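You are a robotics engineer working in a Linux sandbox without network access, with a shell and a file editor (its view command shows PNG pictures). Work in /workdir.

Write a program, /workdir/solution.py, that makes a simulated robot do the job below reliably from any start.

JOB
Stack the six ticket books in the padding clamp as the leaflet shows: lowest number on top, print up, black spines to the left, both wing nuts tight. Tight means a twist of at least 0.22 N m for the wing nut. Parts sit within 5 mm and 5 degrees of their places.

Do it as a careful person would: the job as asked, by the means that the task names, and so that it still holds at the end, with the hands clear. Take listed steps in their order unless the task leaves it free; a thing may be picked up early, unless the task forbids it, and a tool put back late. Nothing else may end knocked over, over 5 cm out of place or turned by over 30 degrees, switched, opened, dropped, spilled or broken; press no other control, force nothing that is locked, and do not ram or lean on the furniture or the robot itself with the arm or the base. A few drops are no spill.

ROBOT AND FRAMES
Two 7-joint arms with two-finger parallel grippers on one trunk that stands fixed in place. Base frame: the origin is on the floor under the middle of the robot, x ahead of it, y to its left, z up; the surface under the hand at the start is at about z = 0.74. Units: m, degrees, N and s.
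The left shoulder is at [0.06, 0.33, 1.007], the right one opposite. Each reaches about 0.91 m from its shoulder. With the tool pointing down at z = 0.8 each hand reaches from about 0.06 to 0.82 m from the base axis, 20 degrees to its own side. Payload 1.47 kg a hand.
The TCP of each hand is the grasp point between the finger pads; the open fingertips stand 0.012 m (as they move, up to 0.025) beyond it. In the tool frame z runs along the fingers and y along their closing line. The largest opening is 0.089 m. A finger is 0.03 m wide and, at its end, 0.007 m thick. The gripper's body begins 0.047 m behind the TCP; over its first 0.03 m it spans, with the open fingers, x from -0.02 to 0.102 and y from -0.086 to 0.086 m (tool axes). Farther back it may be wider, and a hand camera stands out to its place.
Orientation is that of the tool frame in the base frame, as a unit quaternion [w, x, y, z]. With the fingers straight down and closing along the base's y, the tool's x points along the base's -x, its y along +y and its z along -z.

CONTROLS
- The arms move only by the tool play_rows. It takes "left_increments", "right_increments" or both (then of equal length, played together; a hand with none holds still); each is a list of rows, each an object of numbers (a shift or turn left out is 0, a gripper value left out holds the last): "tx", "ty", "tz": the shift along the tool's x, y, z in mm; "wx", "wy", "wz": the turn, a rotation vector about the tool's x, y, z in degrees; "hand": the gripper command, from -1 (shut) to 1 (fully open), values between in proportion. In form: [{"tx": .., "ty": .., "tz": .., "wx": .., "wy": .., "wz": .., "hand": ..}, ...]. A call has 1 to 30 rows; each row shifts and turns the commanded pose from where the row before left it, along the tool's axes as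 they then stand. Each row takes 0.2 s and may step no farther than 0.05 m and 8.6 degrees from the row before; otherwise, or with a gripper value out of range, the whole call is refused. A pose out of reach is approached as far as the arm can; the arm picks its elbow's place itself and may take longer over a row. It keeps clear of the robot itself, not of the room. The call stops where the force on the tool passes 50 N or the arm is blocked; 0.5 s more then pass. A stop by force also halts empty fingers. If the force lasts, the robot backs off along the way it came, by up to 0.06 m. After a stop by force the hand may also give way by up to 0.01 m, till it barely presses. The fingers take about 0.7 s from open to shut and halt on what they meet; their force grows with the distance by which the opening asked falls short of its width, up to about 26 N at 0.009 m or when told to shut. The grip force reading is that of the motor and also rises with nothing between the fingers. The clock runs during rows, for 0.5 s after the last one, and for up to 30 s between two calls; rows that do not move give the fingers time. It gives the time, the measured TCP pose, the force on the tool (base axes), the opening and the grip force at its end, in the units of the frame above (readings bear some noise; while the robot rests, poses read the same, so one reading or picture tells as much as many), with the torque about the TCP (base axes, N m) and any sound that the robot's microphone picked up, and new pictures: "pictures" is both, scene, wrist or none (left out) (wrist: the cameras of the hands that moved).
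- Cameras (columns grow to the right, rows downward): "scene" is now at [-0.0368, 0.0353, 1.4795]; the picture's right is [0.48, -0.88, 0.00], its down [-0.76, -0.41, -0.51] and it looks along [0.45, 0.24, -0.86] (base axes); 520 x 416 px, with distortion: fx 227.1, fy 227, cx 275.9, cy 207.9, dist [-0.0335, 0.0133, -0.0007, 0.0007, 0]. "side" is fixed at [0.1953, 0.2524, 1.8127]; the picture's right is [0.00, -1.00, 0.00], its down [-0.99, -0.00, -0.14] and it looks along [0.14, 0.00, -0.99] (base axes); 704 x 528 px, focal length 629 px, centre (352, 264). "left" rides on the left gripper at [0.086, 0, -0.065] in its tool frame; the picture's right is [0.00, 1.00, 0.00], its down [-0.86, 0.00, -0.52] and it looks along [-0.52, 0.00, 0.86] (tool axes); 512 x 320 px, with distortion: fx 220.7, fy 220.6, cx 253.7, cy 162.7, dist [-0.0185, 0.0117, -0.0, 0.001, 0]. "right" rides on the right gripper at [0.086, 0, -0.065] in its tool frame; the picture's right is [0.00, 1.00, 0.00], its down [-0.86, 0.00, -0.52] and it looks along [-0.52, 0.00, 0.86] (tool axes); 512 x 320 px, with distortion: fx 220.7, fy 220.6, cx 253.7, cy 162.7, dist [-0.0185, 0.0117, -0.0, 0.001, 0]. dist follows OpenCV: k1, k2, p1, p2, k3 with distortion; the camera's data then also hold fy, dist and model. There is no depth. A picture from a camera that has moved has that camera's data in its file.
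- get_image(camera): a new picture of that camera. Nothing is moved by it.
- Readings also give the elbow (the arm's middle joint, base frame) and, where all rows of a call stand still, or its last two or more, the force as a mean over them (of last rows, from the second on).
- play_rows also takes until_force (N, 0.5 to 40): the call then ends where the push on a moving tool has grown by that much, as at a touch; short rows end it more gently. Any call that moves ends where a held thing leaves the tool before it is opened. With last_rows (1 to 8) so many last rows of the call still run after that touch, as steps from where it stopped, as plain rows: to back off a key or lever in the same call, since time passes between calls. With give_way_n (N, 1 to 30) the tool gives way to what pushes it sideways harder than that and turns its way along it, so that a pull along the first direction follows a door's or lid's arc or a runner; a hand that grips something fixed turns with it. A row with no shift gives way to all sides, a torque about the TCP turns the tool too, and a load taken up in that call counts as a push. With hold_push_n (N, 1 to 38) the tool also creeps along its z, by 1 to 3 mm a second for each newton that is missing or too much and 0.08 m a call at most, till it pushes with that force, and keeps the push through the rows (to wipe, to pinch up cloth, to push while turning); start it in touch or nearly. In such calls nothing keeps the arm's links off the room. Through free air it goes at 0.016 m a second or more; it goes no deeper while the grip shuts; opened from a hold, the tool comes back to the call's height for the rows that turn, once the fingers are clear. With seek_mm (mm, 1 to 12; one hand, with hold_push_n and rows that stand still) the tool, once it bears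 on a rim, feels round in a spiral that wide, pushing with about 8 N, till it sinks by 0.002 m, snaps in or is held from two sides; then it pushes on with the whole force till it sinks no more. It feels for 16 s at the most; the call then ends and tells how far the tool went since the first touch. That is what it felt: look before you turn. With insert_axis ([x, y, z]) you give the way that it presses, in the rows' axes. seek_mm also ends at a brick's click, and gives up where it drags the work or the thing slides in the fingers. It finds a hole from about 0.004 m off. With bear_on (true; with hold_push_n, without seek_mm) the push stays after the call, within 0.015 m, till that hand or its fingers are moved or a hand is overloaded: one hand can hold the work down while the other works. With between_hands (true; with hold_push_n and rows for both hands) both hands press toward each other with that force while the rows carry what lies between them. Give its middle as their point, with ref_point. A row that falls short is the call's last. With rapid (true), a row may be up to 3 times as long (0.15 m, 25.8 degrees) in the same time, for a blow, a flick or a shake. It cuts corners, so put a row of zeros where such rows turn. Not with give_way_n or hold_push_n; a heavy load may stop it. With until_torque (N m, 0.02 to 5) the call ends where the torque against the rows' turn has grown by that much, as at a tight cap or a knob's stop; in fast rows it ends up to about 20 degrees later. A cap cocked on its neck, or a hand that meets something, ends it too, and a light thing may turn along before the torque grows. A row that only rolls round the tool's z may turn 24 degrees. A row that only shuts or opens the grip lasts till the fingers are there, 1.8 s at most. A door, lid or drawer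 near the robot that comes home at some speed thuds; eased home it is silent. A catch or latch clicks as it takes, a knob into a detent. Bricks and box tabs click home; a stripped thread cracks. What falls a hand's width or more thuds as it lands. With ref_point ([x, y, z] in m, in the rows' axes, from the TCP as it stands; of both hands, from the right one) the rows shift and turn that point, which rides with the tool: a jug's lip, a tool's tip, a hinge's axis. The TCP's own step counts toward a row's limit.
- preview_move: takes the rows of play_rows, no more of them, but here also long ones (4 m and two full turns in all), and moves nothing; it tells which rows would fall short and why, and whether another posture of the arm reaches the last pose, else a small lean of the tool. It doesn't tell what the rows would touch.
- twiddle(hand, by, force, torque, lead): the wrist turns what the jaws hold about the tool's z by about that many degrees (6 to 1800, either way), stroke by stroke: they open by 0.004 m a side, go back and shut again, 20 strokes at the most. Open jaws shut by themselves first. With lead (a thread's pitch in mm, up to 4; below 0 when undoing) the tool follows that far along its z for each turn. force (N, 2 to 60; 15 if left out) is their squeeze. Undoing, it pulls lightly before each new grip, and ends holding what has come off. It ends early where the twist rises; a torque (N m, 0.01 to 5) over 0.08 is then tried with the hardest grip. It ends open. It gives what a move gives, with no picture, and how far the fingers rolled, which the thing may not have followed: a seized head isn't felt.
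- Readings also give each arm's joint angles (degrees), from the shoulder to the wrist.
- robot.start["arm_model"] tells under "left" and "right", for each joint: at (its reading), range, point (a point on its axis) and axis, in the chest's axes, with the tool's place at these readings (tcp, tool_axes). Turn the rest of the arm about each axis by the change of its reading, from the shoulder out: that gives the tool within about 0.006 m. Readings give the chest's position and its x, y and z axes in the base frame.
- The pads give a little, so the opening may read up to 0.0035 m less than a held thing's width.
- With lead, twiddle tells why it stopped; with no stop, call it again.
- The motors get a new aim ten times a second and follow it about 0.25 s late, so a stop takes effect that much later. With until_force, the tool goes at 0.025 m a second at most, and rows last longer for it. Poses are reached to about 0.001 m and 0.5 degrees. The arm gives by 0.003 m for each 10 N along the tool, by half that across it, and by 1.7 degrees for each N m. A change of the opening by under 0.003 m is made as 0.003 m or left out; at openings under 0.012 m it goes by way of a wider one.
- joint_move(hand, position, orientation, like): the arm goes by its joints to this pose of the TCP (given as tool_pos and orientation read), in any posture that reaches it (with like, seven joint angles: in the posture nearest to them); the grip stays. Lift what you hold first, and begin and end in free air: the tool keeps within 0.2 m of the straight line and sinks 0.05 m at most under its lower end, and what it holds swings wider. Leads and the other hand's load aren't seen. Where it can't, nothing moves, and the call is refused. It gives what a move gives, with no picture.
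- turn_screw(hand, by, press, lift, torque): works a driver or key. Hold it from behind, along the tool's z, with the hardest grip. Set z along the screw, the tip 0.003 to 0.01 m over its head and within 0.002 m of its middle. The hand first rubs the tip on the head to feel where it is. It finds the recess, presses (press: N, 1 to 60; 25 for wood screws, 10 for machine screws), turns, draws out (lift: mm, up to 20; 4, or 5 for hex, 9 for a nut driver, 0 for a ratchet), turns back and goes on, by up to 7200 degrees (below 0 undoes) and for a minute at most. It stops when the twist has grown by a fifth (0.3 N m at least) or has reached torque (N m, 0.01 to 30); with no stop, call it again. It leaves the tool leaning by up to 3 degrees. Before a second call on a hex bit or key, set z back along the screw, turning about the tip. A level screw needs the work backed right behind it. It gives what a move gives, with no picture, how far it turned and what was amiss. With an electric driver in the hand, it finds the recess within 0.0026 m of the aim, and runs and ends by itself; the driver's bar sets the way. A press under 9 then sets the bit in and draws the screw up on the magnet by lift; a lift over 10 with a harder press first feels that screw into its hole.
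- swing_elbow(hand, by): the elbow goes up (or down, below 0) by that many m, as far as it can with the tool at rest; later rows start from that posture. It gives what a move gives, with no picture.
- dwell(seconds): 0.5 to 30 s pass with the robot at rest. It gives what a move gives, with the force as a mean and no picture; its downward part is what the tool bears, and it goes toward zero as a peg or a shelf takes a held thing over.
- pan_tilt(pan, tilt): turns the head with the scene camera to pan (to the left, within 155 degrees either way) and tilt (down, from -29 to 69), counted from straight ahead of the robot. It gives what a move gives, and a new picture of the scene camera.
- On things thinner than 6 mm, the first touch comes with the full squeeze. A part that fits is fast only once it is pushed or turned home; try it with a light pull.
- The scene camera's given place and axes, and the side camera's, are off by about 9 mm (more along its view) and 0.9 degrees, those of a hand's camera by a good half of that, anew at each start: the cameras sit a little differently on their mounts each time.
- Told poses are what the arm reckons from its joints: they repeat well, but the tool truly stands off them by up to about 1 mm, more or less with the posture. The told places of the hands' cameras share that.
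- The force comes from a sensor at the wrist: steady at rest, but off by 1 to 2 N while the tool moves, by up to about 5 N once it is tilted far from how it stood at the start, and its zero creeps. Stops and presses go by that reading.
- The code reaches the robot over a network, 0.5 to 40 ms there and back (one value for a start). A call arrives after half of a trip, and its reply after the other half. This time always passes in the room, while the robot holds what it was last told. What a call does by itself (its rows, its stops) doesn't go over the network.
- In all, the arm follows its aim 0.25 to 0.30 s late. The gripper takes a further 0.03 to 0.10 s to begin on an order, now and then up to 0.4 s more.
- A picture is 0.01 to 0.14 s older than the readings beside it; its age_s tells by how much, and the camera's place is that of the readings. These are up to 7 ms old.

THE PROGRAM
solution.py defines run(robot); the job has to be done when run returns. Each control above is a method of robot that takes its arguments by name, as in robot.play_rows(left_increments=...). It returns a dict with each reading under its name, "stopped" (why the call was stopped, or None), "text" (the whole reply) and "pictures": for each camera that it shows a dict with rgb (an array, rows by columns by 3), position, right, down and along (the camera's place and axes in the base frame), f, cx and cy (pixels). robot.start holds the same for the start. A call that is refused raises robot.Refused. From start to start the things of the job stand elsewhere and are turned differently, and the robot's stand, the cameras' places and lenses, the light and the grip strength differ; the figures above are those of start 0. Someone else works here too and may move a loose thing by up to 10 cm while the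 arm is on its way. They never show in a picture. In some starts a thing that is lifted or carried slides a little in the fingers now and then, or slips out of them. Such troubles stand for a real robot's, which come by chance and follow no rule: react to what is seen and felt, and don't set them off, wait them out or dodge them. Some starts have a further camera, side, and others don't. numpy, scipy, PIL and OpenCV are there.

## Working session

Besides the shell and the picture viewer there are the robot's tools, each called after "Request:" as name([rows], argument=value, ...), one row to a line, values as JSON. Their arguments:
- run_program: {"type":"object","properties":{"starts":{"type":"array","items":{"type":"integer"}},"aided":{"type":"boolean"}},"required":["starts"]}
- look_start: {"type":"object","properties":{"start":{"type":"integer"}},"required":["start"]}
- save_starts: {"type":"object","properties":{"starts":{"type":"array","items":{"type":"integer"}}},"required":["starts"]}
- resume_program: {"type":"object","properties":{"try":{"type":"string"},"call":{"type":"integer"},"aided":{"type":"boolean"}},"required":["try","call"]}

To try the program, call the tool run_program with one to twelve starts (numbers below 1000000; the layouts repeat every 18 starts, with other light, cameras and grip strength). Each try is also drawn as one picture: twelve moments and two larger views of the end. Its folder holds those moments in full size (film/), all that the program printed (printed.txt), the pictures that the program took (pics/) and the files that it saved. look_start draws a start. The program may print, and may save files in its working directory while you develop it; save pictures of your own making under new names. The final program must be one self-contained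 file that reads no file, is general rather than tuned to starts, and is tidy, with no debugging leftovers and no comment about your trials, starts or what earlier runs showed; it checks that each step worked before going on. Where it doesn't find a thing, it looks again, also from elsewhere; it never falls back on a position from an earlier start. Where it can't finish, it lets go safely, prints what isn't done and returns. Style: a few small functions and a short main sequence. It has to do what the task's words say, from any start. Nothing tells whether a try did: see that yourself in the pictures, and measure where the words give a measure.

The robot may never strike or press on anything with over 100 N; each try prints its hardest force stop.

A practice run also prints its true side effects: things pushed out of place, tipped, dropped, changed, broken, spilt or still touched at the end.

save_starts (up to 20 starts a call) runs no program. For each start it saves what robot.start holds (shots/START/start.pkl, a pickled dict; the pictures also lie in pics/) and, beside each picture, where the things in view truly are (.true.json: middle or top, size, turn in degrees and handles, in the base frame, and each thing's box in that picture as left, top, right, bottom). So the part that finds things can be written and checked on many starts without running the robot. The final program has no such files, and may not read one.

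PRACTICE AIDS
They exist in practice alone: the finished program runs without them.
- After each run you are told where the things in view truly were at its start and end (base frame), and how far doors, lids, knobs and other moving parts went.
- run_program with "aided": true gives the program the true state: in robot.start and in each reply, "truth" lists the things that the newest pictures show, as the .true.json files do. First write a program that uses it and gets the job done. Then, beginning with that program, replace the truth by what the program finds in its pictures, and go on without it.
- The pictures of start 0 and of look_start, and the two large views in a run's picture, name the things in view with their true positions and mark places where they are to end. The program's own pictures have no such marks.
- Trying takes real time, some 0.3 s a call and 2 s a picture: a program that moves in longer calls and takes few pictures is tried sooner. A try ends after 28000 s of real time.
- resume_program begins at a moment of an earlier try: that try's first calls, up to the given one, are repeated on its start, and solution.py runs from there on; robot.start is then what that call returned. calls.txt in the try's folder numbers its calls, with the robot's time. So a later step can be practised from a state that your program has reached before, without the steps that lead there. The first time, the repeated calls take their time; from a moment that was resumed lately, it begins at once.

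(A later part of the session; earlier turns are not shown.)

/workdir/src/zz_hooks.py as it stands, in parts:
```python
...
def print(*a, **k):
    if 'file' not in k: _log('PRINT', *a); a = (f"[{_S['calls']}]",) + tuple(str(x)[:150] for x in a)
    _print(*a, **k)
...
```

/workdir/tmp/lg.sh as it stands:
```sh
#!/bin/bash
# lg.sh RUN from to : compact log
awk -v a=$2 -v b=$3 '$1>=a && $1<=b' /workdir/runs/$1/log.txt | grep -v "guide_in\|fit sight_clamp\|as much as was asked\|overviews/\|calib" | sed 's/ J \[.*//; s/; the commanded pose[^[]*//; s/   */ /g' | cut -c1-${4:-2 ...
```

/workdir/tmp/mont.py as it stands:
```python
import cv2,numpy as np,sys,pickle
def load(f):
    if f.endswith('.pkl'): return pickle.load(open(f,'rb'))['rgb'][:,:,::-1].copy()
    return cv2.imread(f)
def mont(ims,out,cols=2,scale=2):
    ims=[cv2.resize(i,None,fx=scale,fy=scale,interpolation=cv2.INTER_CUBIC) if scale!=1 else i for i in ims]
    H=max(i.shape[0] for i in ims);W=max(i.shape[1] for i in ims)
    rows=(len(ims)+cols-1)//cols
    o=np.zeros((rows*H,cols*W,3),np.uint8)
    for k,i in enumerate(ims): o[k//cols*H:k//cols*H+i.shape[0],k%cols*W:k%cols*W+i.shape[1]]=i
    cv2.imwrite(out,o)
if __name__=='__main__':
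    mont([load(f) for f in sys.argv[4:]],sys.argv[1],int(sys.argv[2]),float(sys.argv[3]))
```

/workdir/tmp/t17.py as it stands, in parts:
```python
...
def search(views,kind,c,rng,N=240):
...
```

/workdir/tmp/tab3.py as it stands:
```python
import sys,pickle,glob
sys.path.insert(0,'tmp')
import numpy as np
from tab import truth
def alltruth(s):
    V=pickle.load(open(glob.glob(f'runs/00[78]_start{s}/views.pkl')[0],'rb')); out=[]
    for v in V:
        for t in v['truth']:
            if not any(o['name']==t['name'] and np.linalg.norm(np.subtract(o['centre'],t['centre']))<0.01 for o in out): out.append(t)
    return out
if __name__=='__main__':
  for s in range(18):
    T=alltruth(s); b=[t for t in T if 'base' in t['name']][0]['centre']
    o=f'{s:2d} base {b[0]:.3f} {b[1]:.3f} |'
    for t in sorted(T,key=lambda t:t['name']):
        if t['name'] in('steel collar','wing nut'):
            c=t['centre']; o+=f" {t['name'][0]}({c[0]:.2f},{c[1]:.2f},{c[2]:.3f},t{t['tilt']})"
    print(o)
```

```bash
cd /workdir && bash tmp/lg.sh 025_start12 350 400 220 | head -70; echo ------; bash tmp/lg.sh 025_start10 35 90 220 | head -50
```

```text
 350 717.6 view 103 check/install left yaw -1 lean 0 [ 365.2 182.5 1047.4]
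 350 717.6 fit check (365.6 182.2 920.0 y178.2 t0.0) 0.77
 354 725.7 view 105 views_around/spot_small left yaw -150 lean 0 [290.4 -95.5 926. ]
 356 732.0 view 106 views_around/spot_small left yaw 30 lean 0 [309.2 -84. 864.1]
 358 736.4 view 107 views_around/spot_small left yaw -60 lean 0 [304.6 -66.5 835.9]
 358 736.4 attitude wing nut (315.6 -81.4 752.2 y-98.5 t1.6) 0.67
 358 736.4 items wing(313.0 -82.0 752.0 y0.0 t0.0)
 360 736.4 plan wing nut left cost 0.07 at (315.4 -81.6 752.2 y-98.5 t0.0) tool (313.7 -92.4 778.4 y-98.5 t180.0) w0.018 -> (0.0 108.0 168.0 y0.0 t0.0)
 362 744.1 view 108 install left yaw -1 lean 0 [ 405.8 290.8 1020.4]
 364 748.7 view 109 take/install left yaw -98 lean 0 [313.4 -92.7 838.3]
 364 748.7 fit take (315.5 -81.3 751.7 y-97.2 t1.9) 0.66
 364 748.7 fit take (315.5 -81.8 751.7 y-97.1 t0.0) 0.72
 366 753.7 feel left -0.0 [315.1 -93. 777.9] F [0.1, 0.7, 0.3]
 367 754.6 grip 0.018 F [-0.1, 0.8, 0.5]
 369 759.0 view 110 insert/put/install left yaw -0 lean 0 [379.9 398.7 985.7]
 369 759.0 in hand [ 4.8 -1.3 -4.7] [0.1 1.9 0.1] 0.66
 371 761.5 feel left 11.0 [375.7 397.1 950.3] F [-0.1, 0.6, 0.4]
 372 767.0 STOP left stopped in row 3 (left hand): it sank and bears again, or is held from two sides[0.3777, 0.3976, 0.9445] F [0.4, 1.4, 0.2] w 0.018
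 372 767.0 seek [0.3777, 0.3976, 0.9445] ["left joints allow a turn about the tool's z of: [230.0, -180.0]", 'the left tool went since the first touch: [0.0024, 0.0004, -0.0057]', 'stopped in row 3 (left hand): it sank a
 373 768.0 STOP left stopped in row 3 (left hand): the held thing left the tool[0.3751, 0.3986, 0.9852] F [0.2, 0.8, 0.3] w 0.0
 373 768.0 PRINT Trouble with the wing nut: the left arm was stopped: stopped in row 3 (left hand): the held thing left the tool
 388 796.0 PRINT Trouble with the wing nut: it is not to be seen.
------
 36 86.4 feel left 0.3 [619.8 -0.2 879.4] F [-0.1, -0.1, 0.3]
 37 87.6 grip 0.0215 F [0.0, -0.2, 0.6]
 39 90.3 view 14 insert/put/install left yaw 1 lean 0 [ 486.6 127.7 1064.2]
 39 90.3 in hand [ 0.8 -0.3 -0.6] [-0.1 0.8 0. ] 0.55
 41 94.3 feel left 14.6 [488.2 126.7 896.6] F [-0.2, -0.3, 0.4]
 42 99.9 STOP left stopped in row 3 (left hand): it sank and bears again, or is held from two sides[0.4864, 0.1281, 0.8838] F [-0.3, -0.1, 0.8] w 0.0215
 42 99.9 seek [0.4864, 0.1281, 0.8838] ["left joints allow a turn about the tool's z of: [240.0, -150.0]", 'the left tool went since the first touch: [-0.0018, 0.0017, -0.0129]', 'stopped in row 3 (left hand): it sank an
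 46 103.5 view 15 check/install left yaw 1 lean 0 [496.5 118.4 985.1]
 46 103.5 fit check (495.6 118.0 761.0 y-88.6 t0.0) 0.80
 50 111.1 view 17 views_around/spot_guides left yaw -30 lean 28 [ 582.3 -14.9 1025.5]
 50 111.1 items pressing(570.8 190.8 752.0 y0.8 t0.0) pressing(589.8 -157.7 752.0 y65.9 t0.0) ticket(397.4 -51.9 752.0 y0.7 t0.0) ticket(474.8 -51.3 752.0 y0.4 t0.0) ticket(391.6 429.2 752.0 y0.8 t0.0) ticket(468.9 429.9
 52 111.1 plan corner guide left cost 0.92 at (631.2 -79.9 757.0 y-87.6 t0.4) tool (620.7 -70.8 880.1 y-87.6 t179.6) w0.0215 -> (28.0 72.5 9.0 y0.0 t0.0)
 54 113.9 view 18 install left yaw 0 lean 0 [ 506.9 190.4 1020.4]
 56 118.1 view 19 take/install left yaw -88 lean 1 [620.9 -71.1 939.8]
 56 118.1 fit take (630.8 -80.4 757.5 y-88.9 t0.4) 0.65
 56 118.1 fit take (630.3 -79.9 757.5 y-89.1 t0.0) 0.56
 58 123.1 feel left -0.4 [621.1 -71. 880.3] F [-0.3, -0.2, 0.3]
 59 124.0 grip 0.0215 F [-0.3, -0.4, 0.6]
 60 125.4 STOP left stopped in row 5 (left hand): the held thing left the tool[0.5811, -0.0429, 1.0266] F [-0.5, -0.3, 0.0] w 0.0
 60 125.4 PRINT Trouble with the corner guide: the left arm was stopped: stopped in row 5 (left hand): the held thing left the tool
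 66 137.1 view 21 views_around/spot_guides left yaw -30 lean 28 [ 582.4 -14.1 1025. ]
 70 146.2 view 23 views_around/spot_guides left yaw -30 lean 28 [ 600.6 50.5 1025.8]
 75 158.3 view 25 views_around/spot_guides right yaw 30 lean 28 [ 579.8 -74.1 1025.4]
 80 172.3 view 27 views_around/spot_guides left yaw -30 lean 28 [ 582.9 -15. 1025. ]
 84 180.3 view 29 views_around/spot_guides left yaw -30 lean 28 [ 581.9 -15.1 1025.7]
 88 188.3 view 31 views_around/spot_guides left yaw -30 lean 28 [ 575.4 -12.4 1025.4]
 88 188.3 PRINT Trouble with the corner guide: it is not to be seen.
```

```bash
cd /workdir && bash tmp/lg.sh 025_start17 440 560 240 | head -120; cat tmp/dev.py; ls runs/025_start17 runs
```

```text
 440 951.5 feel left -0.0 [381.7 512. 768.7] F [-0.8, -0.1, 0.3]
 441 953.1 grip 0.04 F [-1.2, -0.5, 3.2]
 443 965.2 feel left 1.4 [335.8 -99.5 776.9] F [-0.7, 0.2, 0.9]
 450 976.1 view 126 views_around/spot_small right yaw -0 lean 0 [ 415. -318.7 926.8]
 452 980.9 view 127 views_around/spot_small right yaw 120 lean 0 [ 389.8 -322.4 864.1]
 455 989.7 view 128 views_around/spot_small right yaw -120 lean 0 [ 396.7 -304.4 836.2]
 455 989.7 attitude wing nut (384.7 -312.6 754.3 y7.3 t127.3) 0.61
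 455 989.7 items wing(388.0 -319.0 752.0 y0.0 t0.0)
 456 989.7 plan wing nut right cost 3.64 at (384.7 -312.6 754.3 y7.3 t127.3) tool (387.4 -336.2 763.4 y-82.7 t180.0) w0.04 -> ASIDE
 458 997.0 view 129 take/install right yaw -83 lean 0 [ 387.4 -336.4 823.2]
 458 997.0 fit take (384.6 -312.5 754.5 y6.8 t126.6) 0.61
 458 997.0 fit take (384.6 -313.8 756.3 y6.8 t126.6) 0.67
 460 1001.8 feel left 0.4 [ 387.5 -337.8 766. ] F [0.5, 0.3, 0.6]
 461 1003.0 grip 0.04 F [0.3, 0.3, 0.6]
 464 1014.9 feel left 3.7 [543.3 251.2 788.7] F [1.4, 0.5, 1.2]
 471 1029.9 view 131 views_around/spot_small left yaw 90 lean 0 [544.9 294.2 926.7]
 473 1036.2 view 132 views_around/spot_small left yaw -90 lean 0 [544. 272.4 863.7]
 475 1040.7 view 133 views_around/spot_small left yaw -0 lean 0 [526.8 268.2 836.7]
 475 1040.7 attitude wing nut (543.0 258.1 767.7 y-0.7 t126.8) 0.64
 475 1040.7 items wing(544.0 269.0 752.0 y0.0 t0.0)
 476 1040.7 plan wing nut left cost 2.90 at (543.0 258.1 767.7 y-0.7 t126.8) tool (543.1 270.7 779.8 y89.3 t150.0) w0.04 -> ASIDE
 478 1050.0 view 134 take/install left yaw 89 lean 30 [543.7 301. 830.9]
 478 1050.0 fit take (543.0 258.2 767.6 y-0.7 t127.2) 0.62
 478 1050.0 fit take (543.0 257.9 767.3 y-0.9 t127.2) 0.63
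 480 1054.9 feel left 0.1 [543.7 271. 780. ] F [-0.9, 0.3, 0.5]
 481 1056.6 grip 0.04 F [-1.6, 0.5, 2.9]
 482 1062.8 STOP left stopped in row 25 (left hand): the arm was blocked (forearm on something outside)[0.5426, 0.2211, 0.9872] F [-0.9, 0.4, -0.2] w 0.04
 482 1062.8 PRINT Trouble with the wing nut: the left arm was stopped: stopped in row 25 (left hand): the arm was blocked (forearm on something outside)
 484 1072.1 feel left 1.0 [544.1 271.5 781. ] F [-1.0, 0.1, 0.6]
 490 1084.2 view 136 views_around/spot_small left yaw 90 lean 0 [549.9 292.1 926.3]
 492 1090.5 view 137 views_around/spot_small left yaw -90 lean 0 [549.6 269.9 863.8]
 494 1095.0 view 138 views_around/spot_small left yaw -0 lean 0 [532.6 265.2 836.3]
 494 1095.0 attitude wing nut (544.2 258.9 768.0 y178.7 t127.0) 0.62
 494 1095.0 items wing(550.0 266.0 752.0 y0.0 t0.0) wing(361.0 -112.0 752.0 y0.0 t0.0)
 495 1095.0 plan wing nut left cost 2.92 at (544.2 258.9 768.0 y178.7 t127.0) tool (544.3 271.3 779.8 y88.7 t150.0) w0.04 -> ASIDE
 497 1104.6 view 139 take/install left yaw 88 lean 30 [545.1 300.9 831.8]
 497 1104.6 fit take (544.1 258.9 767.7 y179.1 t127.8) 0.62
 497 1104.6 fit take (544.0 258.7 767.4 y178.9 t127.8) 0.64
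 499 1109.6 feel left -0.3 [544.2 271.7 779.7] F [-1.2, 0.2, 0.0]
 500 1111.2 grip 0.04 F [-2.0, -0.1, 2.8]
 501 1117.5 STOP left stopped in row 25 (left hand): the arm was blocked (forearm on something outside)[0.4839, 0.2849, 0.9854] F [-0.9, 0.2, -0.5] w 0.04
 501 1117.5 PRINT Trouble with the wing nut: the left arm was stopped: stopped in row 25 (left hand): the arm was blocked (forearm on something outside)
 503 1126.8 feel left 1.5 [543.8 271. 781.2] F [-1.0, -0.3, 0.4]
 509 1138.9 view 141 views_around/spot_small left yaw 90 lean 0 [547.3 292.4 927.2]
 511 1145.1 view 142 views_around/spot_small left yaw -90 lean 0 [547.4 269.7 862.8]
 513 1149.6 view 143 views_around/spot_small left yaw 0 lean 0 [530. 265.6 835.9]
 513 1149.6 attitude wing nut (543.9 257.9 767.5 y-179.9 t127.2) 0.64
 513 1149.6 items wing(547.0 266.0 752.0 y0.0 t0.0) wing(361.0 -112.0 752.0 y0.0 t0.0)
 514 1149.6 plan wing nut left cost 2.90 at (543.9 257.9 767.5 y-179.9 t127.2) tool (543.9 270.7 779.8 y90.1 t150.0) w0.04 -> ASIDE
 516 1159.0 view 144 take/install left yaw 90 lean 30 [543.2 301.1 831.9]
 516 1159.0 fit take (543.9 257.9 767.5 y-179.8 t127.4) 0.62
 516 1159.0 fit take (543.6 258.0 767.5 y-179.9 t127.4) 0.62
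 518 1163.8 feel left 0.1 [544. 270.4 780.3] F [-1.4, 0.0, 0.0]
 519 1165.5 grip 0.04 F [-1.4, -0.2, 2.5]
 520 1173.4 STOP left stopped in row 30 (left hand): the arm was blocked (forearm on something outside)[0.4682, 0.289, 0.9863] F [-1.5, 0.1, -0.9] w 0.04
 520 1173.4 PRINT Trouble with the wing nut: the left arm was stopped: stopped in row 30 (left hand): the arm was blocked (forearm on something outside)
 522 1183.6 feel left 0.6 [543.9 270.4 780.9] F [-1.5, 0.0, 0.2]
 530 1200.5 view 146 views_around/spot_small left yaw 90 lean 0 [546.5 298.2 926.2]
 532 1206.7 view 147 views_around/spot_small left yaw -90 lean 0 [547.2 276. 863.3]
 534 1211.5 view 148 views_around/spot_small left yaw 0 lean 0 [529.8 272. 835.7]
 534 1211.5 attitude wing nut (543.6 257.6 767.3 y-0.8 t127.4) 0.62
 534 1211.5 items wing(547.0 272.0 752.0 y0.0 t0.0) wing(358.0 -97.0 752.0 y0.0 t0.0)
 535 1211.5 plan wing nut left cost 3.56 at (543.6 257.6 767.3 y-0.8 t127.4) tool (543.9 277.3 775.4 y89.2 t180.0) w0.04 -> ASIDE
 537 1219.9 view 149 take/install left yaw 89 lean 0 [544.3 277.8 836.1]
 537 1219.9 fit take (543.6 257.7 767.2 y-1.1 t127.8) 0.60
 537 1219.9 fit take (543.7 256.9 766.2 y-1.2 t127.8) 0.53
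 539 1224.7 feel left -0.4 [545.2 276.2 775.4] F [-1.5, -0.3, -0.1]
 540 1226.2 grip 0.04 F [-4.2, -0.3, 7.2]
 542 1236.4 feel left 1.0 [ 491.1 -125.9 781.6] F [-0.9, 0.3, 0.6]
 549 1251.6 view 151 views_around/spot_small right yaw 120 lean 0 [ 497.8 -101.5 926.1]
 551 1257.9 view 152 views_around/spot_small right yaw -60 lean 0 [ 509.4 -120.7 863.3]
 553 1262.3 view 153 views_around/spot_small right yaw 30 lean 0 [ 496.7 -132.6 836. ]
 553 1262.3 attitude wing nut (503.7 -125.2 766.2 y89.3 t127.3) 0.61
 553 1262.3 items wing(511.0 -124.0 752.0 y0.0 t0.0) wing(358.0 -97.0 752.0 y0.0 t0.0)
 554 1262.3 plan wing nut right cost 3.61 at (503.7 -125.2 766.2 y89.3 t127.3) tool (516.4 -125.3 775.4 y-0.7 t180.0) w0.04 -> ASIDE
 556 1269.5 view 154 take/install right yaw -1 lean 0 [ 516. -124.9 835.1]
 556 1269.5 fit take (503.6 -125.2 766.0 y89.2 t126.3) 0.62
 556 1269.5 fit take (504.2 -125.2 766.8 y88.9 t126.3) 0.68
 558 1274.5 feel left -0.7 [ 516.8 -125.8 775.5] F [0.9, 0.4, 0.5]
 559 1276.2 grip 0.04 F [0.6, 0.1, 3.5]
import sys,pickle,glob,types,time
sys.path.insert(0,'/workdir/tmp')
exec(''.join(open(f).read() for f in sorted(glob.glob('/workdir/src/[a-z]_*.py'))))
from tab3 import alltruth
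from mont import mont
np.set_printoptions(precision=2,suppress=True,linewidth=200)
def mkview(d,mount=CAMERA):
    return View(d['pic'],types.SimpleNamespace(get=lambda n:d['tcp'],mount=mount,opening=d['width']))
def loadv(pat):
    D=pickle.load(open(sorted(glob.glob('/workdir/runs/'+pat+'/views.pkl'))[-1],'rb')); return [mkview(d,d.get('mount',CAMERA)) for d in D],D
def draw(v,items,scale=1,box=None):
    im=v.image[:,:,::-1].clip(0,255).astype(np.uint8).copy(); o=np.zeros(2)
    if box is not None:
        c=v.project(np.array(box[0])); im=cv2.getRectSubPix(im,(box[1],box[1]),tuple(c.tolist())); o=c-(box[1]-1)/2
    im=cv2.resize(im,None,fx=scale,fy=scale,interpolation=cv2.INTER_CUBIC)
    for edges,T in items:
        P,q,n,w=v.find_edges(edges,inv(v.camera)@T,2)
        if len(P):
          for p in (v.project(apply(T,P))-o+0.5)*scale-0.5: cv2.circle(im,tuple(np.round(p*16).astype(int).tolist()),10,(255,0,255),-1,cv2.LINE_AA,4)
    return im
def fitshape(views,make,T,spread,shape0,sspread,reaches=(5,3,2,2,2,2)):
    """fits pose and shape parameters; make(p) must keep the sample count"""
    x=np.zeros(6+len(shape0)); sp=np.r_[spread,sspread]; shape0=np.array(shape0,float); E0=make(shape0)
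    dE=[(make(shape0+1e-6*e)-E0)/1e-6 for e in np.eye(len(shape0))]
    def model(x): return E0+sum(d*p for d,p in zip(dE,x[6:]))
    for reach in reaches:
        E=model(x); F=[]
        for v in views:
            P,q,n,w=v.find_edges(E,inv(v.camera)@nudged(T,x[:6]),reach); idx=[int(np.argmin(((E[:,0]-p)**2).sum(1))) for p in P]; F.append((idx,q,n,w))
        def res(x): E=model(x); Tn=nudged(T,x[:6]); return np.concatenate([((v.project(apply(Tn,E[i,0]))-q)*n).sum(1) for v,(i,q,n,w) in zip(views,F)])
        W=np.concatenate([f[3] for f in F]); r=res(x); J=np.stack([res(x+1e-3*c)-r for c in np.diag(sp)],1)*1e3; st=0*x
        for _ in range(4):
            A=J.T*W/(1+((r+J@st)/(reach/4))**2); st=-np.linalg.solve(A@J+np.eye(len(x)),A@r+x/sp)
        x=x+st*sp
    return nudged(T,x[:6]),shape0+x[6:],(W*np.exp(-res(x)**2)).mean()
def loadall(f):
    out=[]; f=open(f,'rb')
    while True:
        try: out.append(pickle.load(f))
        except EOFError: return out
class Run:
    def __init__(s,name):
        s.dir=sorted(glob.glob(f'/workdir/runs/{name}'))[-1]; s.D={d['n']:d for d in loadall(s.dir+'/views.pks')}
        try: s.S=loadall(s.dir+'/states.pks')
        except OSError: s.S=[]
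    def rgb(s,n): return cv2.imdecode(s.D[n]['pic']['rgb'],1)
    def __getitem__(s,n):
        d=s.D[n]; return mkview(dict(d,pic=dict(d['pic'],rgb=s.rgb(n))),d['mount'])
def P(x,y,z,yaw=0): return pose(np.array([x,y,z])/1e3,turn(UP,yaw))
def _p(T): return f"({T[0,3]*1e3:.1f} {T[1,3]*1e3:.1f} {T[2,3]*1e3:.1f} y{heading(T[:3,0]):.1f} t{angle(T[:3,2],UP):.1f})"
runs:
002_start7
003_start7
004_start7
005_start5
006_start5
007_start0
007_start1
007_start10
007_start11
007_start2
007_start3
007_start4
007_start5
007_start6
007_start7
007_start8
007_start9
008_start12
008_start13
008_start14
008_start15
008_start16
008_start17
009_start5
010_start5
011_start5
012_start5
013_start5
014_start5
015_start5
016_start5
017_start5
018_start5
019_start5
020_start21
020_start22
020_start25
020_start28
020_start29
020_start35
021_start17
021_start5
021_start7
022_start17
023_start0
023_start1
023_start10
023_start11
023_start17
023_start2
023_start3
023_start4
023_start5
023_start6
023_start8
023_start9
024_start13
024_start5
024_start6
025_start10
025_start12
025_start13
025_start14
025_start15
025_start16
025_start17
025_start21
025_start4
025_start5
025_start6
025_start7

runs/025_start17:
calls.txt
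film
film.png
log.txt
pics
printed.txt
solution.py
states.pks
views.pks
```

```bash
cd /workdir && grep -n "plan wing\|attitude wing\|PRINT\|wind \|STEP" runs/025_start17/log.txt | awk -F: '{print $2 $3 $4}' | sed 's/   */ /g' | cut -c1-190 | tail -62; sed -n 478,486p runs/025_start17/calls.txt | cut -c1-300; cat tmp/t26.py
```

```text
 22 62.6 STEP corner guide 
 69 167.5 STEP pressing board 
 81 192.2 PRINT Trouble with the pressing board something is in the fingers' way.
 105 243.5 STEP ticket book 0501
 129 294.7 STEP ticket book 0401
 142 323.4 PRINT Trouble with the ticket book something is in the fingers' way.
 156 351.9 PRINT Trouble with the ticket book something is in the fingers' way.
 213 483.0 STEP ticket book 0301
 233 526.1 PRINT Trouble with the ticket book it has slid in the fingers.
 257 577.0 STEP ticket book 0201
 277 614.0 STEP ticket book 0101
 297 649.4 STEP ticket book 0001
 317 688.6 STEP pressing board 
 336 723.2 STEP top bar 
 356 766.4 STEP collar 
 409 879.4 STEP wing nut 
 418 899.2 attitude wing nut (366.2 489.3 752.3 y173.4 t102.3) 0.58
 419 899.2 plan wing nut left cost 2.99 at (366.2 489.3 752.3 y173.4 t102.3) tool (369.1 504.7 763.4 y83.4 t180.0) w0.04 -> ASIDE
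 424 913.3 PRINT Trouble with the wing nut the fingers missed it.
 435 938.3 attitude wing nut (385.1 494.1 753.1 y8.1 t97.8) 0.55
 436 938.3 plan wing nut left cost 2.34 at (385.1 494.1 753.1 y8.1 t97.8) tool (382.3 511.4 767.8 y98.1 t150.0) w0.04 -> ASIDE
 455 989.7 attitude wing nut (384.7 -312.6 754.3 y7.3 t127.3) 0.61
 456 989.7 plan wing nut right cost 3.64 at (384.7 -312.6 754.3 y7.3 t127.3) tool (387.4 -336.2 763.4 y-82.7 t180.0) w0.04 -> ASIDE
 475 1040.7 attitude wing nut (543.0 258.1 767.7 y-0.7 t126.8) 0.64
 476 1040.7 plan wing nut left cost 2.90 at (543.0 258.1 767.7 y-0.7 t126.8) tool (543.1 270.7 779.8 y89.3 t150.0) w0.04 -> ASIDE
 482 1062.8 PRINT Trouble with the wing nut the left arm was stopped stopped in row 25 (left hand)
 494 1095.0 attitude wing nut (544.2 258.9 768.0 y178.7 t127.0) 0.62
 495 1095.0 plan wing nut left cost 2.92 at (544.2 258.9 768.0 y178.7 t127.0) tool (544.3 271.3 779.8 y88.7 t150.0) w0.04 -> ASIDE
 501 1117.5 PRINT Trouble with the wing nut the left arm was stopped stopped in row 25 (left hand)
 513 1149.6 attitude wing nut (543.9 257.9 767.5 y-179.9 t127.2) 0.64
 514 1149.6 plan wing nut left cost 2.90 at (543.9 257.9 767.5 y-179.9 t127.2) tool (543.9 270.7 779.8 y90.1 t150.0) w0.04 -> ASIDE
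 520 1173.4 PRINT Trouble with the wing nut the left arm was stopped stopped in row 30 (left hand)
 534 1211.5 attitude wing nut (543.6 257.6 767.3 y-0.8 t127.4) 0.62
 535 1211.5 plan wing nut left cost 3.56 at (543.6 257.6 767.3 y-0.8 t127.4) tool (543.9 277.3 775.4 y89.2 t180.0) w0.04 -> ASIDE
 553 1262.3 attitude wing nut (503.7 -125.2 766.2 y89.3 t127.3) 0.61
 554 1262.3 plan wing nut right cost 3.61 at (503.7 -125.2 766.2 y89.3 t127.3) tool (516.4 -125.3 775.4 y-0.7 t180.0) w0.04 -> ASIDE
 572 1313.3 attitude wing nut (434.4 -83.9 766.6 y-1.8 t127.5) 0.55
 573 1313.3 plan wing nut right cost 5.75 at (434.4 -83.9 766.6 y-1.8 t127.5) tool (434.8 -71.8 779.8 y-91.8 t150.0) w0.04 -> ASIDE
 592 1363.8 attitude wing nut (434.2 -153.5 765.5 y89.8 t125.9) 0.62
 593 1363.8 plan wing nut right cost 3.67 at (434.2 -153.5 765.5 y89.8 t125.9) tool (420.2 -153.6 779.8 y179.8 t150.0) w0.04 -> ASIDE
 610 1412.3 attitude wing nut (489.9 -91.8 751.7 y179.8 t0.2) 0.74
 612 1412.3 plan wing nut right cost 0.05 at (489.8 -91.7 751.7 y179.8 t0.0) tool (478.8 -91.7 777.9 y-0.2 t180.0) w0.018 -> (0.0 -108.0 168.0 y-120.0 t0.0)
 638 1470.3 attitude wing nut (357.1 -100.2 752.7 y101.1 t0.2) 0.72
 640 1470.3 plan wing nut left cost 0.05 at (357.1 -100.2 752.7 y101.1 t0.0) tool (355.0 -89.4 778.9 y-78.9 t180.0) w0.018 -> (0.0 108.0 168.0 y-120.0 t0.0)
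 654 1502.3 STEP tighten
 686 1559.1 wind 6 False yaw -136
 718 1615.8 wind 6 False yaw -160
 735 1648.0 wind 3 False yaw -137
 767 1706.7 wind 6 False yaw -160
 774 1722.5 wind 1 False yaw -137
 784 1739.3 wind 1 True yaw -154
 791 1754.5 wind 1 False yaw -136
 799 1767.3 wind 1 True yaw 17
 826 1796.6 wind 1 False yaw -55
 853 1826.2 wind 1 False yaw -11
 880 1855.7 wind 1 False yaw -132
 907 1890.7 wind 2 False yaw -11
 914 1900.8 wind 1 True yaw 40
 922 1911.4 wind 3 True yaw 18
 922 1911.4 PRINT The books are stacked in the clamp and both wing nuts are tight.
478 1050.0 s get_image
479 1051.0 s play_rows
480 1054.9 s play_rows
481 1056.6 s play_rows
482 1062.8 s play_rows
483 1068.4 s play_rows
484 1072.1 s play_rows
485 1073.1 s play_rows
486 1074.8 s play_rows
from dev import *
import re
st=pickle.load(open('shots/0/start.pkl','rb')); M=st['arm_model']
print(M['left']['range'])
def fk(side,J):
    m=M[side]; T=np.eye(4); pts=[]
    for a,p,ax,j in zip(m['at'],m['point'],m['axis'],J):
        pts.append(apply(T,p)+st['chest position']); R=turn(ax,j-a); T=T@pose(np.array(p)-R@p,R)
    return pts
if __name__=='__main__':
  for s in (0,1,2,4,8,9,10,11,17):
    o=[]
    for l in open(f'runs/023_start{s}/log.txt'):
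        m=re.search(r'view (\d+) \S+ (left|right) yaw (\S+) lean (\d+) .* J \[(.*)\]',l)
        if m: o.append((int(m[1]),m[2],int(m[4]),fk(m[2],list(map(float,m[5].split()))),m[5],m[3]))
    z=np.array([x[3][3][2] for x in o]); print(s,np.percentile(z,[0,5,25,50,100]),[(x[0],x[1][0],x[2],round(x[3][3][2],2)) for x in o if x[3][3][2]<1.0][:12])
    if s==17:
        for x in o[-16:]: print(x[0],x[1],x[5],x[2],x[3][3],x[3][5],x[4])
```

View /workdir/runs/025_start17/film.png

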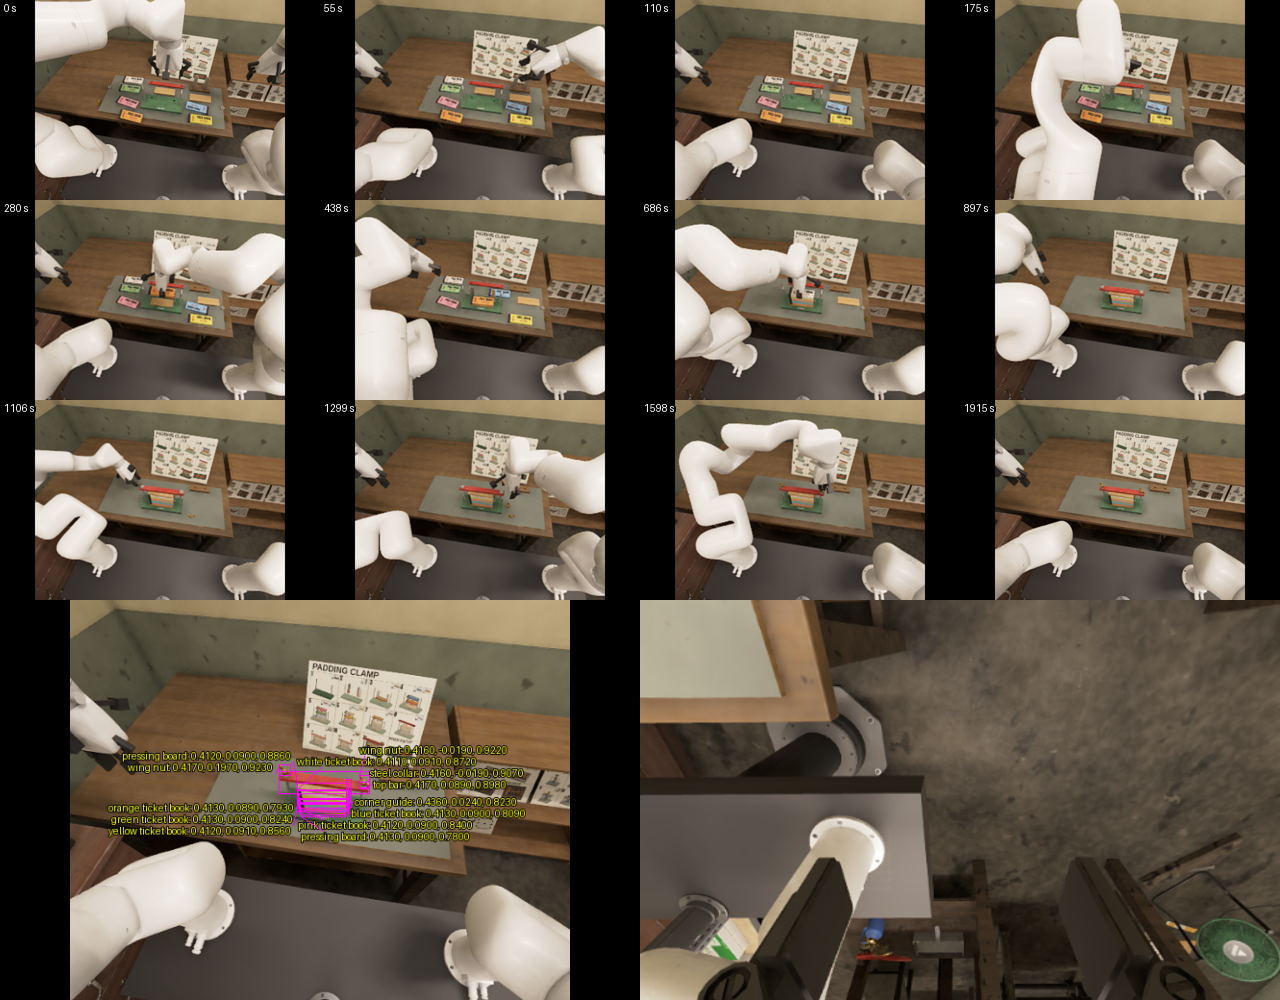

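```bash
cd /workdir && bash tmp/lg.sh 025_start17 768 925 150 | awk '!/roll 2 /||(++n%4==0)' | head -75; echo; bash tmp/lg.sh 025_start17 70 83 200;  bash tmp/lg.sh 025_start17 134 160 200
```

```text
 769 1711.9 view 186 tighten left yaw -0 lean 0 [ 408. 196.2 1022.3]
 769 1711.9 fit tighten (415.8 197.2 914.4 y60.1 t0.3) 0.65
 773 1721.4 roll 197 True [0.01, -0.34, 0.03] [0.7, -0.1, 0.5] 0.012
 774 1722.5 wind 1 False yaw -137
 776 1727.1 view 187 tighten left yaw -0 lean 0 [ 408.7 -19.2 1021.7]
 776 1727.1 fit tighten (417.3 -18.6 914.1 y36.1 t0.2) 0.60
 780 1735.3 STOP left stopped in row 10 (left hand): the torque grew by the amount asked[0.418, -0.0174, 0.9521] F [-1.1, 0.0, 0.7] w 0.0092
 780 1735.3 roll 196 False [-0.01, -0.19, 0.18] [-1.1, 0.0, 0.7] 0.0092
 784 1739.3 wind 1 True yaw -154
 786 1744.3 view 188 tighten left yaw -0 lean 0 [ 408.2 196.2 1023.9]
 786 1744.3 fit tighten (415.7 197.1 913.8 y59.1 t0.2) 0.62
 790 1753.4 roll 196 True [0.07, -0.31, 0.07] [1.1, -0.1, 0.8] 0.008
 791 1754.5 wind 1 False yaw -136
 793 1759.1 view 189 tighten left yaw 0 lean 0 [ 409.3 -19.4 1022.4]
 793 1759.1 fit tighten (417.3 -18.9 914.0 y40.4 t0.2) 0.61
 797 1764.8 STOP left stopped in row 3 (left hand): the torque grew by the amount asked[0.4219, -0.0151, 0.9512] F [4.3, 2.9, 1.5] w 0.0144
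 797 1764.8 roll 201 False [0.09, -0.37, 0.21] [4.3, 2.9, 1.5] 0.0144
 798 1765.8 roll 2 True [0.13, -0.47, 0.54] [5.1, 1.2, 1.3] 0.0153
 799 1767.3 wind 1 True yaw 17
 801 1769.5 view 190 tighten left yaw -1 lean 0 [ 406.5 194.5 1021.3]
 801 1769.5 fit tighten (415.6 197.5 913.2 y52.4 t0.2) 0.56
 805 1776.7 STOP left stopped in row 5 (left hand): the torque grew by the amount asked[0.4153, 0.1972, 0.9502] F [-1.7, -0.3, 0.9] w 0.0116
 805 1776.7 roll 189 False [0.04, -0.26, -0.02] [-1.7, -0.3, 0.9] 0.0116
 809 1780.4 roll 2 True [0.07, -0.27, 0.06] [-1.8, -0.4, 1.1] 0.0127
 813 1784.2 roll 2 True [0.02, -0.27, 0.07] [-1.7, -0.2, 1.0] 0.0132
 817 1787.9 roll 2 True [0.08, -0.3, 0.06] [-1.9, -0.7, 1.2] 0.0132
 821 1791.7 roll 2 True [0.1, -0.28, 0.08] [-2.4, 1.9, 1.2] 0.0132
 825 1795.5 roll 2 True [0.14, -0.29, 0.09] [-2.3, 1.9, 1.4] 0.0132
 826 1796.6 wind 1 False yaw -55
 828 1799.2 view 191 tighten left yaw -0 lean 0 [ 408.7 -19.5 1023. ]
 828 1799.2 fit tighten (417.3 -18.4 913.4 y40.3 t0.3) 0.62
 832 1804.9 STOP left stopped in row 3 (left hand): the torque grew by the amount asked[0.4216, -0.0138, 0.9509] F [4.0, 5.7, 0.8] w 0.012
 832 1804.9 roll 201 False [0.19, -0.4, 0.08] [4.0, 5.7, 0.8] 0.012
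 836 1808.7 roll 2 True [0.23, -0.32, 0.17] [0.3, 8.9, 3.0] 0.0088
 840 1812.4 roll 2 True [0.23, -0.29, 0.19] [-0.3, 11.1, 3.9] 0.0092
 843 1816.2 STOP left stopped in row 2 (left hand): the held thing left the tool[0.4195, -0.0106, 0.9507] F [-2.4, 0.6, 1.5] w 0.0097
 844 1817.1 roll 2 True [0.07, -0.29, 0.05] [-3.0, 2.6, 1.9] 0.0099
 848 1820.9 roll 2 True [0.09, -0.25, 0.05] [-2.5, 3.0, 1.7] 0.0104
 852 1824.6 roll 2 True [0.14, -0.27, 0.06] [-1.5, 4.5, 2.3] 0.0108
 853 1826.2 wind 1 False yaw -11
 855 1828.3 view 192 tighten left yaw -0 lean 1 [ 407.6 195.5 1020.1]
 855 1828.3 fit tighten (415.7 197.1 912.5 y141.4 t0.1) 0.63
 859 1834.6 STOP left stopped in row 4 (left hand): the torque grew by the amount asked[0.4162, 0.1958, 0.9493] F [-1.4, -0.4, 1.0] w 0.0088
 859 1834.6 roll 98 False [0.05, -0.21, -0.02] [-1.4, -0.4, 1.0] 0.0088
 863 1838.4 roll 2 True [0.05, -0.24, -0.01] [-1.5, -0.4, 1.0] 0.0125
 867 1842.2 roll 2 True [0.05, -0.23, -0.01] [-1.5, -0.4, 1.0] 0.0125
 871 1846.5 roll 2 True [0.03, -0.25, -0.02] [-1.6, -0.4, 1.1] 0.0125
 875 1850.2 roll 2 True [0.07, -0.31, -0.01] [-2.0, -0.5, 1.2] 0.0125
 879 1854.5 roll 2 True [0.09, -0.24, 0.21] [-1.4, -0.9, 0.8] 0.0097
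 880 1855.7 wind 1 False yaw -132
 882 1860.0 view 193 tighten left yaw -0 lean 0 [ 408.8 -18.8 1022.7]
 882 1860.0 fit tighten (417.2 -19.0 915.5 y40.2 t0.1) 0.67
 886 1865.8 STOP left stopped in row 3 (left hand): the torque grew by the amount asked[0.4199, -0.0154, 0.9545] F [2.4, 4.3, 3.5] w 0.012
 886 1865.8 roll 201 False [0.2, -0.38, 0.03] [2.4, 4.3, 3.5] 0.012
 890 1870.7 roll 2 True [0.29, -0.3, 0.02] [0.7, 5.9, 4.8] 0.0125
 894 1876.2 roll 2 True [0.27, -0.35, 0.04] [1.7, 8.4, 5.9] 0.0127
 898 1881.1 roll 2 True [0.28, -0.4, 0.05] [1.2, 7.9, 6.1] 0.0125
 902 1884.9 roll 2 True [0.27, -0.37, 0.03] [0.9, 7.9, 7.8] 0.0125
 906 1888.7 roll 2 True [0.33, -0.35, 0.05] [-1.1, 9.0, 10.1] 0.0132
 907 1890.7 wind 2 False yaw -11
 909 1892.8 view 194 tighten left yaw -0 lean 1 [ 404. 193.2 1016.8]
 909 1892.8 fit tighten (415.6 196.6 910.7 y59.6 t0.0) 0.62
 913 1899.2 STOP left stopped in row 3 (left hand): the torque grew by the amount asked[0.4176, 0.1988, 0.9493] F [2.6, 3.4, 1.3] w 0.0148
 913 1899.2 roll 196 False [0.03, -0.34, 0.38] [2.6, 3.4, 1.3] 0.0148
 914 1900.8 wind 1 True yaw 40
 916 1902.9 view 195 tighten left yaw -0 lean 0 [ 406.4 -21.4 1022.4]
 916 1902.9 fit tighten (417.3 -19.2 915.9 y40.1 t0.1) 0.63
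 920 1908.9 STOP left stopped in row 3 (left hand): the torque grew by the amount asked[0.4193, -0.0169, 0.9539] F [3.3, 2.2, 1.3] w 0.0144
 920 1908.9 roll 200 False [0.07, -0.42, 0.15] [3.3, 2.2, 1.3] 0.0144
 922 1911.4 wind 3 True yaw 18
 922 1911.4 PRINT The books are stacked in the clamp and both wing nuts are tight.

 72 175.1 items pressing(520.2 90.3 752.0 y0.4 t0.0) pressing(502.9 -150.2 752.0 y0.5 t0.0) ticket(345.6 -151.0 752.0 y0.2 t0.0) ticket(424.7 -133.1 752.0 y172.0 t0.0) ticket(391.6 311.4 752.0 y-11.0 
 75 180.6 plan pressing board right cost 0.11 at (502.9 -150.2 752.0 y0.5 t0.0) tool (503.0 -159.2 775.5 y90.5 t180.0) w0.052 -> (0.0 0.0 22.0 y0.0 t0.0)
 77 184.8 view 23 install right yaw 90 lean 0 [ 417.3 129.6 1021.2]
 79 188.2 view 24 take/install right yaw 90 lean 0 [ 502.4 -159.3 835.3]
 79 188.2 fit take (500.7 -149.9 752.4 y0.2 t3.4) 0.68
 79 188.2 fit take (501.0 -149.7 752.4 y0.1 t0.0) 0.89
 81 192.2 feel left 9.1 [ 501.3 -158.2 785. ] F [0.3, 0.3, 0.4]
 81 192.2 PRINT Trouble with the pressing board: something is in the fingers' way.
 134 307.1 view 37 views_around/spot_slabs left yaw -30 lean 15 [ 394.8 -137.9 880.3]
 134 307.1 read 0401 (421.5 -132.1 753.3 y172.3 t2.8)
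 134 307.1 items pressing(487.1 -202.9 752.0 y0.9 t0.0) ticket(345.4 -151.2 752.0 y0.0 t0.0) ticket(424.5 -133.1 752.0 y172.0 t0.0) ticket(391.7 311.5 752.0 y-11.0 t0.0) ticket(499.5 330.0 752.0 y0.4 
 136 307.1 plan ticket book left cost 1.25 at (421.9 -132.1 753.3 y172.3 t0.0) tool (423.1 -123.2 776.8 y-97.7 t180.0) w0.052 -> (0.0 0.0 50.0 y0.0 t0.0)
 138 312.2 view 38 install left yaw 90 lean 0 [ 416.7 128.4 1021.1]
 140 318.8 view 39 take/install left yaw -98 lean 0 [ 423.2 -122.5 837.1]
 140 318.8 fit take (421.6 -132.5 752.9 y172.1 t2.2) 0.71
 140 318.8 fit take (422.1 -132.7 752.9 y172.1 t0.0) 0.90
 142 323.4 feel left 8.2 [ 423.5 -124.1 784.6] F [-1.2, 0.1, 2.0]
 142 323.4 PRINT Trouble with the ticket book: something is in the fingers' way.
 148 335.8 view 41 views_around/spot_slabs left yaw -30 lean 15 [ 395.8 -137.3 880.4]
 148 335.8 read 0401 (421.6 -132.5 753.2 y172.3 t2.8)
 148 335.8 items pressing(487.6 -203.6 752.0 y0.7 t0.0) ticket(345.3 -151.4 752.0 y0.2 t0.0) ticket(424.6 -133.4 752.0 y171.9 t0.0) ticket(391.6 311.3 752.0 y-10.9 t0.0) ticket(499.4 329.9 752.0 y0.5 
 150 335.8 plan ticket book left cost 1.29 at (422.0 -132.5 753.2 y172.3 t0.0) tool (423.2 -123.5 776.7 y-97.7 t180.0) w0.052 -> (0.0 0.0 50.0 y0.0 t0.0)
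 152 340.9 view 42 install left yaw 90 lean 0 [ 418. 128.2 1020.7]
 154 347.5 view 43 take/install left yaw -98 lean 0 [ 422.9 -123.9 837.6]
 154 347.5 fit take (421.6 -132.8 752.9 y172.1 t1.9) 0.70
 154 347.5 fit take (421.9 -133.0 752.9 y172.1 t0.0) 0.90
 156 351.9 feel left 7.9 [ 423.8 -124.4 784.3] F [-0.8, 0.0, 1.8]
 156 351.9 PRINT Trouble with the ticket book: something is in the fingers' way.
```

```bash
cd /workdir && cat > tmp/t31.py <<'E'
import re,glob,sys,numpy as np
for d in sorted(glob.glob(f'/workdir/runs/{sys.argv[1]}_start*')):
    on=False;o=''
    for l in open(d+'/log.txt'):
        if 'STEP tighten' in l: on=True
        if not on: continue
        if 'fit tighten' in l: n=[float(x) for x in re.findall(r'-?\d+\.\d*',l.split('tighten')[1])]; o+=f"\n   y{n[1]:.0f} z{n[2]:.1f} a{n[3]:.0f}:"; k=0
        if 'STOP' in l:
            v=[float(x) for x in re.findall(r'-?\d+\.\d*',l[l.index('['):])]; row=re.search(r'row (\d+)',l)[1]
            o+=f" {l.split()[3][0]} row{row} off({v[0]*1e3-n[0]:.1f},{v[1]*1e3-n[1]:.1f},{v[2]*1e3-n[2]:.1f}) F({v[3]},{v[4]},{v[5]}) w{v[6]*1e3:.1f}"
        if 'roll 2 ' in l: k+=1; last=l.split('True' if 'True' in l else 'False')[1].strip()
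        if ' wind ' in l: o+=f" +{k} {last if k else ''} {l.split()[4]}"
    print(d.split('/')[-1],'\n'.join(x for x in o.split('\n') if 'row' in x))
E
python tmp/t31.py 025 | cut -c1-150
```

```text
025_start10 
025_start12 
025_start13    y182 z914.7 a57: l row9 off(0.2,0.1,37.6) F(0.1,0.7,-0.3) w7.2 l row2 off(0.0,-0.5,37.5) F(0.6,0.1,0.2) w20.4 +16 [-0.04, 0.11, 0.48] [
   y182 z915.0 a73: l row3 off(0.2,1.1,37.3) F(0.6,0.3,0.0) w12.0 +3 [-0.07, 0.13, 0.49] [1.0, -0.2, 0.1] 0.0128 True
   y398 z912.8 a88: l row6 off(0.6,-0.2,37.5) F(0.2,-0.6,-0.1) w10.0 +0  True
025_start14    y298 z915.3 a75: l row9 off(-0.3,-0.2,37.7) F(0.1,0.3,0.0) w11.7 +15 [-0.01, 0.03, 0.39] [-0.6, 2.7, 0.3] 0.0117 True
   y82 z913.8 a48: l row10 off(-0.1,0.1,37.5) F(0.1,0.2,0.0) w12.0 +20 [-0.03, 0.0, 0.07] [0.1, 0.0, 0.0] 0.0127 False
   y298 z914.4 a102: l row3 off(-0.1,0.7,38.2) F(0.3,0.5,0.2) w8.3 +9 [-0.04, 0.02, 0.52] [0.6, 0.0, 0.1] 0.0133 True
   y82 z912.9 a22: l row4 off(0.0,-0.4,37.3) F(0.0,0.1,0.1) w12.0 +20 [-0.04, 0.0, 0.0] [0.0, 0.3, 0.4] 0.0125 False
   y298 z914.0 a84: l row3 off(0.1,-0.2,38.2) F(-0.6,-1.3,0.0) w11.7 l row2 off(0.1,-0.2,38.3) F(0.2,0.2,0.3) w13.5 +3 [-0.03, -0.02, 0.57] [0.3, -0.1
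   y82 z912.8 a127: l row4 off(-0.8,-0.3,37.8) F(-1.1,0.5,0.4) w8.3 +4 [-0.06, 0.01, 0.4] [0.2, 0.1, 0.2] 0.0117 True
025_start15    y298 z912.7 a76: l row7 off(-0.3,-0.1,37.4) F(-1.7,0.7,1.0) w9.9 +4 [0.04, -0.02, 0.63] [-0.2, -0.6, 0.7] 0.0133 True
   y82 z911.6 a44: l row8 off(-0.4,3.1,37.2) F(-1.7,4.0,1.5) w14.8 +1 [0.02, 0.0, 0.71] [-2.4, 2.8, 1.5] 0.0151 True
025_start16    y132 z916.0 a46: l row10 off(0.1,-0.0,35.8) F(0.8,-0.1,0.1) w7.6 l row2 off(0.1,-0.1,35.8) F(-0.4,-0.4,0.1) w12.4 +19 [0.13, 0.0, 0.35]
   y132 z914.4 a23: l row3 off(0.1,-0.1,38.0) F(-0.2,-0.5,0.2) w10.1 +0  True
   y349 z913.0 a83: l row7 off(-0.2,-0.2,37.4) F(-0.6,0.2,0.7) w14.0 +1 [0.06, -0.02, 0.62] [0.0, -1.1, 0.3] 0.0144 True
025_start17    y-19 z914.1 a36: l row10 off(0.7,1.2,38.0) F(-1.1,0.0,0.7) w9.2 +3 [0.06, -0.3, 0.37] [1.2, -0.6, 0.8] 0.0112 True
   y-19 z914.0 a40: l row3 off(4.6,3.8,37.2) F(4.3,2.9,1.5) w14.4 +1 [0.13, -0.47, 0.54] [5.1, 1.2, 1.3] 0.0153 True
   y198 z913.2 a52: l row5 off(-0.3,-0.3,37.0) F(-1.7,-0.3,0.9) w11.6 +20 [0.14, -0.29, 0.09] [-2.3, 1.9, 1.4] 0.0132 False
   y-18 z913.4 a40: l row3 off(4.3,4.6,37.5) F(4.0,5.7,0.8) w12.0 l row2 off(2.2,7.8,37.3) F(-2.4,0.6,1.5) w9.7 +20 [0.14, -0.27, 0.06] [-1.5, 4.5, 2.
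   y197 z912.5 a141: l row4 off(0.5,-1.3,36.8) F(-1.4,-0.4,1.0) w8.8 +20 [0.09, -0.24, 0.21] [-1.4, -0.9, 0.8] 0.0097 False
   y-19 z915.5 a40: l row3 off(2.7,3.6,39.0) F(2.4,4.3,3.5) w12.0 +20 [0.33, -0.35, 0.05] [-1.1, 9.0, 10.1] 0.0132 False
   y197 z910.7 a60: l row3 off(2.0,2.2,38.6) F(2.6,3.4,1.3) w14.8 +0  True
   y-19 z915.9 a40: l row3 off(2.0,2.3,38.0) F(3.3,2.2,1.3) w14.4 +1 [0.15, -0.41, 0.61] [2.8, 2.1, 1.9] 0.0148 True
025_start21    y82 z914.2 a43: l row10 off(0.3,0.1,37.8) F(-1.0,-0.8,-0.2) w9.2 +18 [0.06, -0.07, 0.37] [-0.5, -0.4, 0.0] 0.012 True
   y298 z912.5 a74: l row10 off(0.0,-0.1,38.0) F(-0.6,-0.5,-0.6) w11.5 +0  True
025_start4    y-19 z911.9 a40: l row7 off(0.3,-0.3,37.8) F(-0.5,-0.8,-0.4) w9.1 +20 [-0.09, 0.01, 0.1] [-0.7, -0.6, -0.1] 0.0109 False
   y197 z913.0 a53: l row6 off(0.2,0.1,37.9) F(-0.3,-0.3,-0.4) w7.3 +20 [0.04, -0.01, 0.0] [-0.1, -0.2, -0.2] 0.0125 False
   y-19 z911.7 a87: l row3 off(-0.6,0.0,36.9) F(0.2,0.3,-0.2) w6.8 +14 [0.02, -0.05, 0.43] [-0.3, -0.1, -0.2] 0.012 True
   y197 z912.1 a105: l row4 off(0.3,0.2,38.1) F(0.1,0.2,-0.1) w11.7 +18 [0.04, -0.01, 0.54] [0.2, -0.5, -0.4] 0.0135 True
025_start5    y349 z912.7 a84: l row10 off(-0.3,-0.1,37.7) F(0.9,-0.1,-0.1) w9.5 +3 [-0.05, 0.11, 0.38] [0.6, 0.5, 0.1] 0.0116 True
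   y349 z912.3 a86: l row3 off(0.5,5.3,38.0) F(2.9,9.9,-0.1) w14.8 +0  True
   y133 z912.3 a52: l row5 off(0.3,-0.6,37.9) F(0.6,0.5,0.0) w12.1 +20 [-0.09, 0.12, 0.08] [0.6, 0.6, -0.1] 0.0133 False
   y349 z912.4 a86: l row3 off(0.1,3.3,38.1) F(3.0,5.9,0.2) w16.0 +0  True
   y134 z912.7 a124: l row4 off(0.2,0.0,38.0) F(0.7,0.5,0.0) w11.6 +5 [-0.05, 0.13, 0.53] [1.3, 0.2, 0.1] 0.0136 True
025_start6    y82 z914.1 a40: l row10 off(0.1,-0.2,37.3) F(0.2,0.3,0.5) w9.2 l row2 off(0.4,0.1,37.4) F(0.4,0.4,0.3) w12.5 +20 [-0.09, 0.06, 0.0] [0.4
   y298 z914.2 a73: l row4 off(-0.2,0.6,37.3) F(0.4,1.0,0.5) w7.5 +20 [-0.11, 0.05, 0.0] [0.4, 0.8, 0.7] 0.012 False
   y82 z914.2 a11: l row3 off(0.6,0.1,38.6) F(0.2,0.6,1.7) w9.5 l row2 off(0.7,0.3,38.6) F(0.1,1.2,0.9) w12.7 +7 [-0.12, 0.02, 0.47] [-0.1, 0.3, 0.7] 
   y298 z913.4 a9: l row4 off(0.3,-0.5,37.6) F(0.5,0.7,0.6) w12.0 +20 [-0.15, 0.12, 0.11] [-2.8, -1.3, 1.7] 0.008 False
   y82 z915.0 a-2: l row3 off(-0.4,0.3,37.7) F(0.3,1.0,1.0) w12.0 +0  True
   y298 z913.9 a116: l row3 off(0.1,-0.9,38.1) F(0.7,0.5,1.0) w11.5 +16 [-0.11, 0.04, 0.38] [0.6, 0.9, 0.8] 0.0115 True
025_start7    y348 z912.9 a82: l row10 off(-0.9,0.2,36.8) F(0.2,0.3,-0.7) w12.0 +20 [-0.02, 0.04, -0.01] [0.4, 0.0, -0.6] 0.012 False
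   y348 z912.7 a52: l row4 off(-1.2,0.0,37.7) F(-0.2,0.6,-0.8) w11.6 +11 [-0.15, 0.08, 0.59] [0.4, 0.0, -0.9] 0.0136 True
   y348 z912.7 a14: l row3 off(1.7,0.5,39.1) F(7.4,2.8,-1.0) w15.2 +1 [-0.04, -0.12, 0.55] [7.9, 0.9, 0.0] 0.0156 True
   y132 z912.0 a47: l row8 off(-0.5,0.5,37.2) F(0.8,0.0,-0.7) w14.4 +0  True
```

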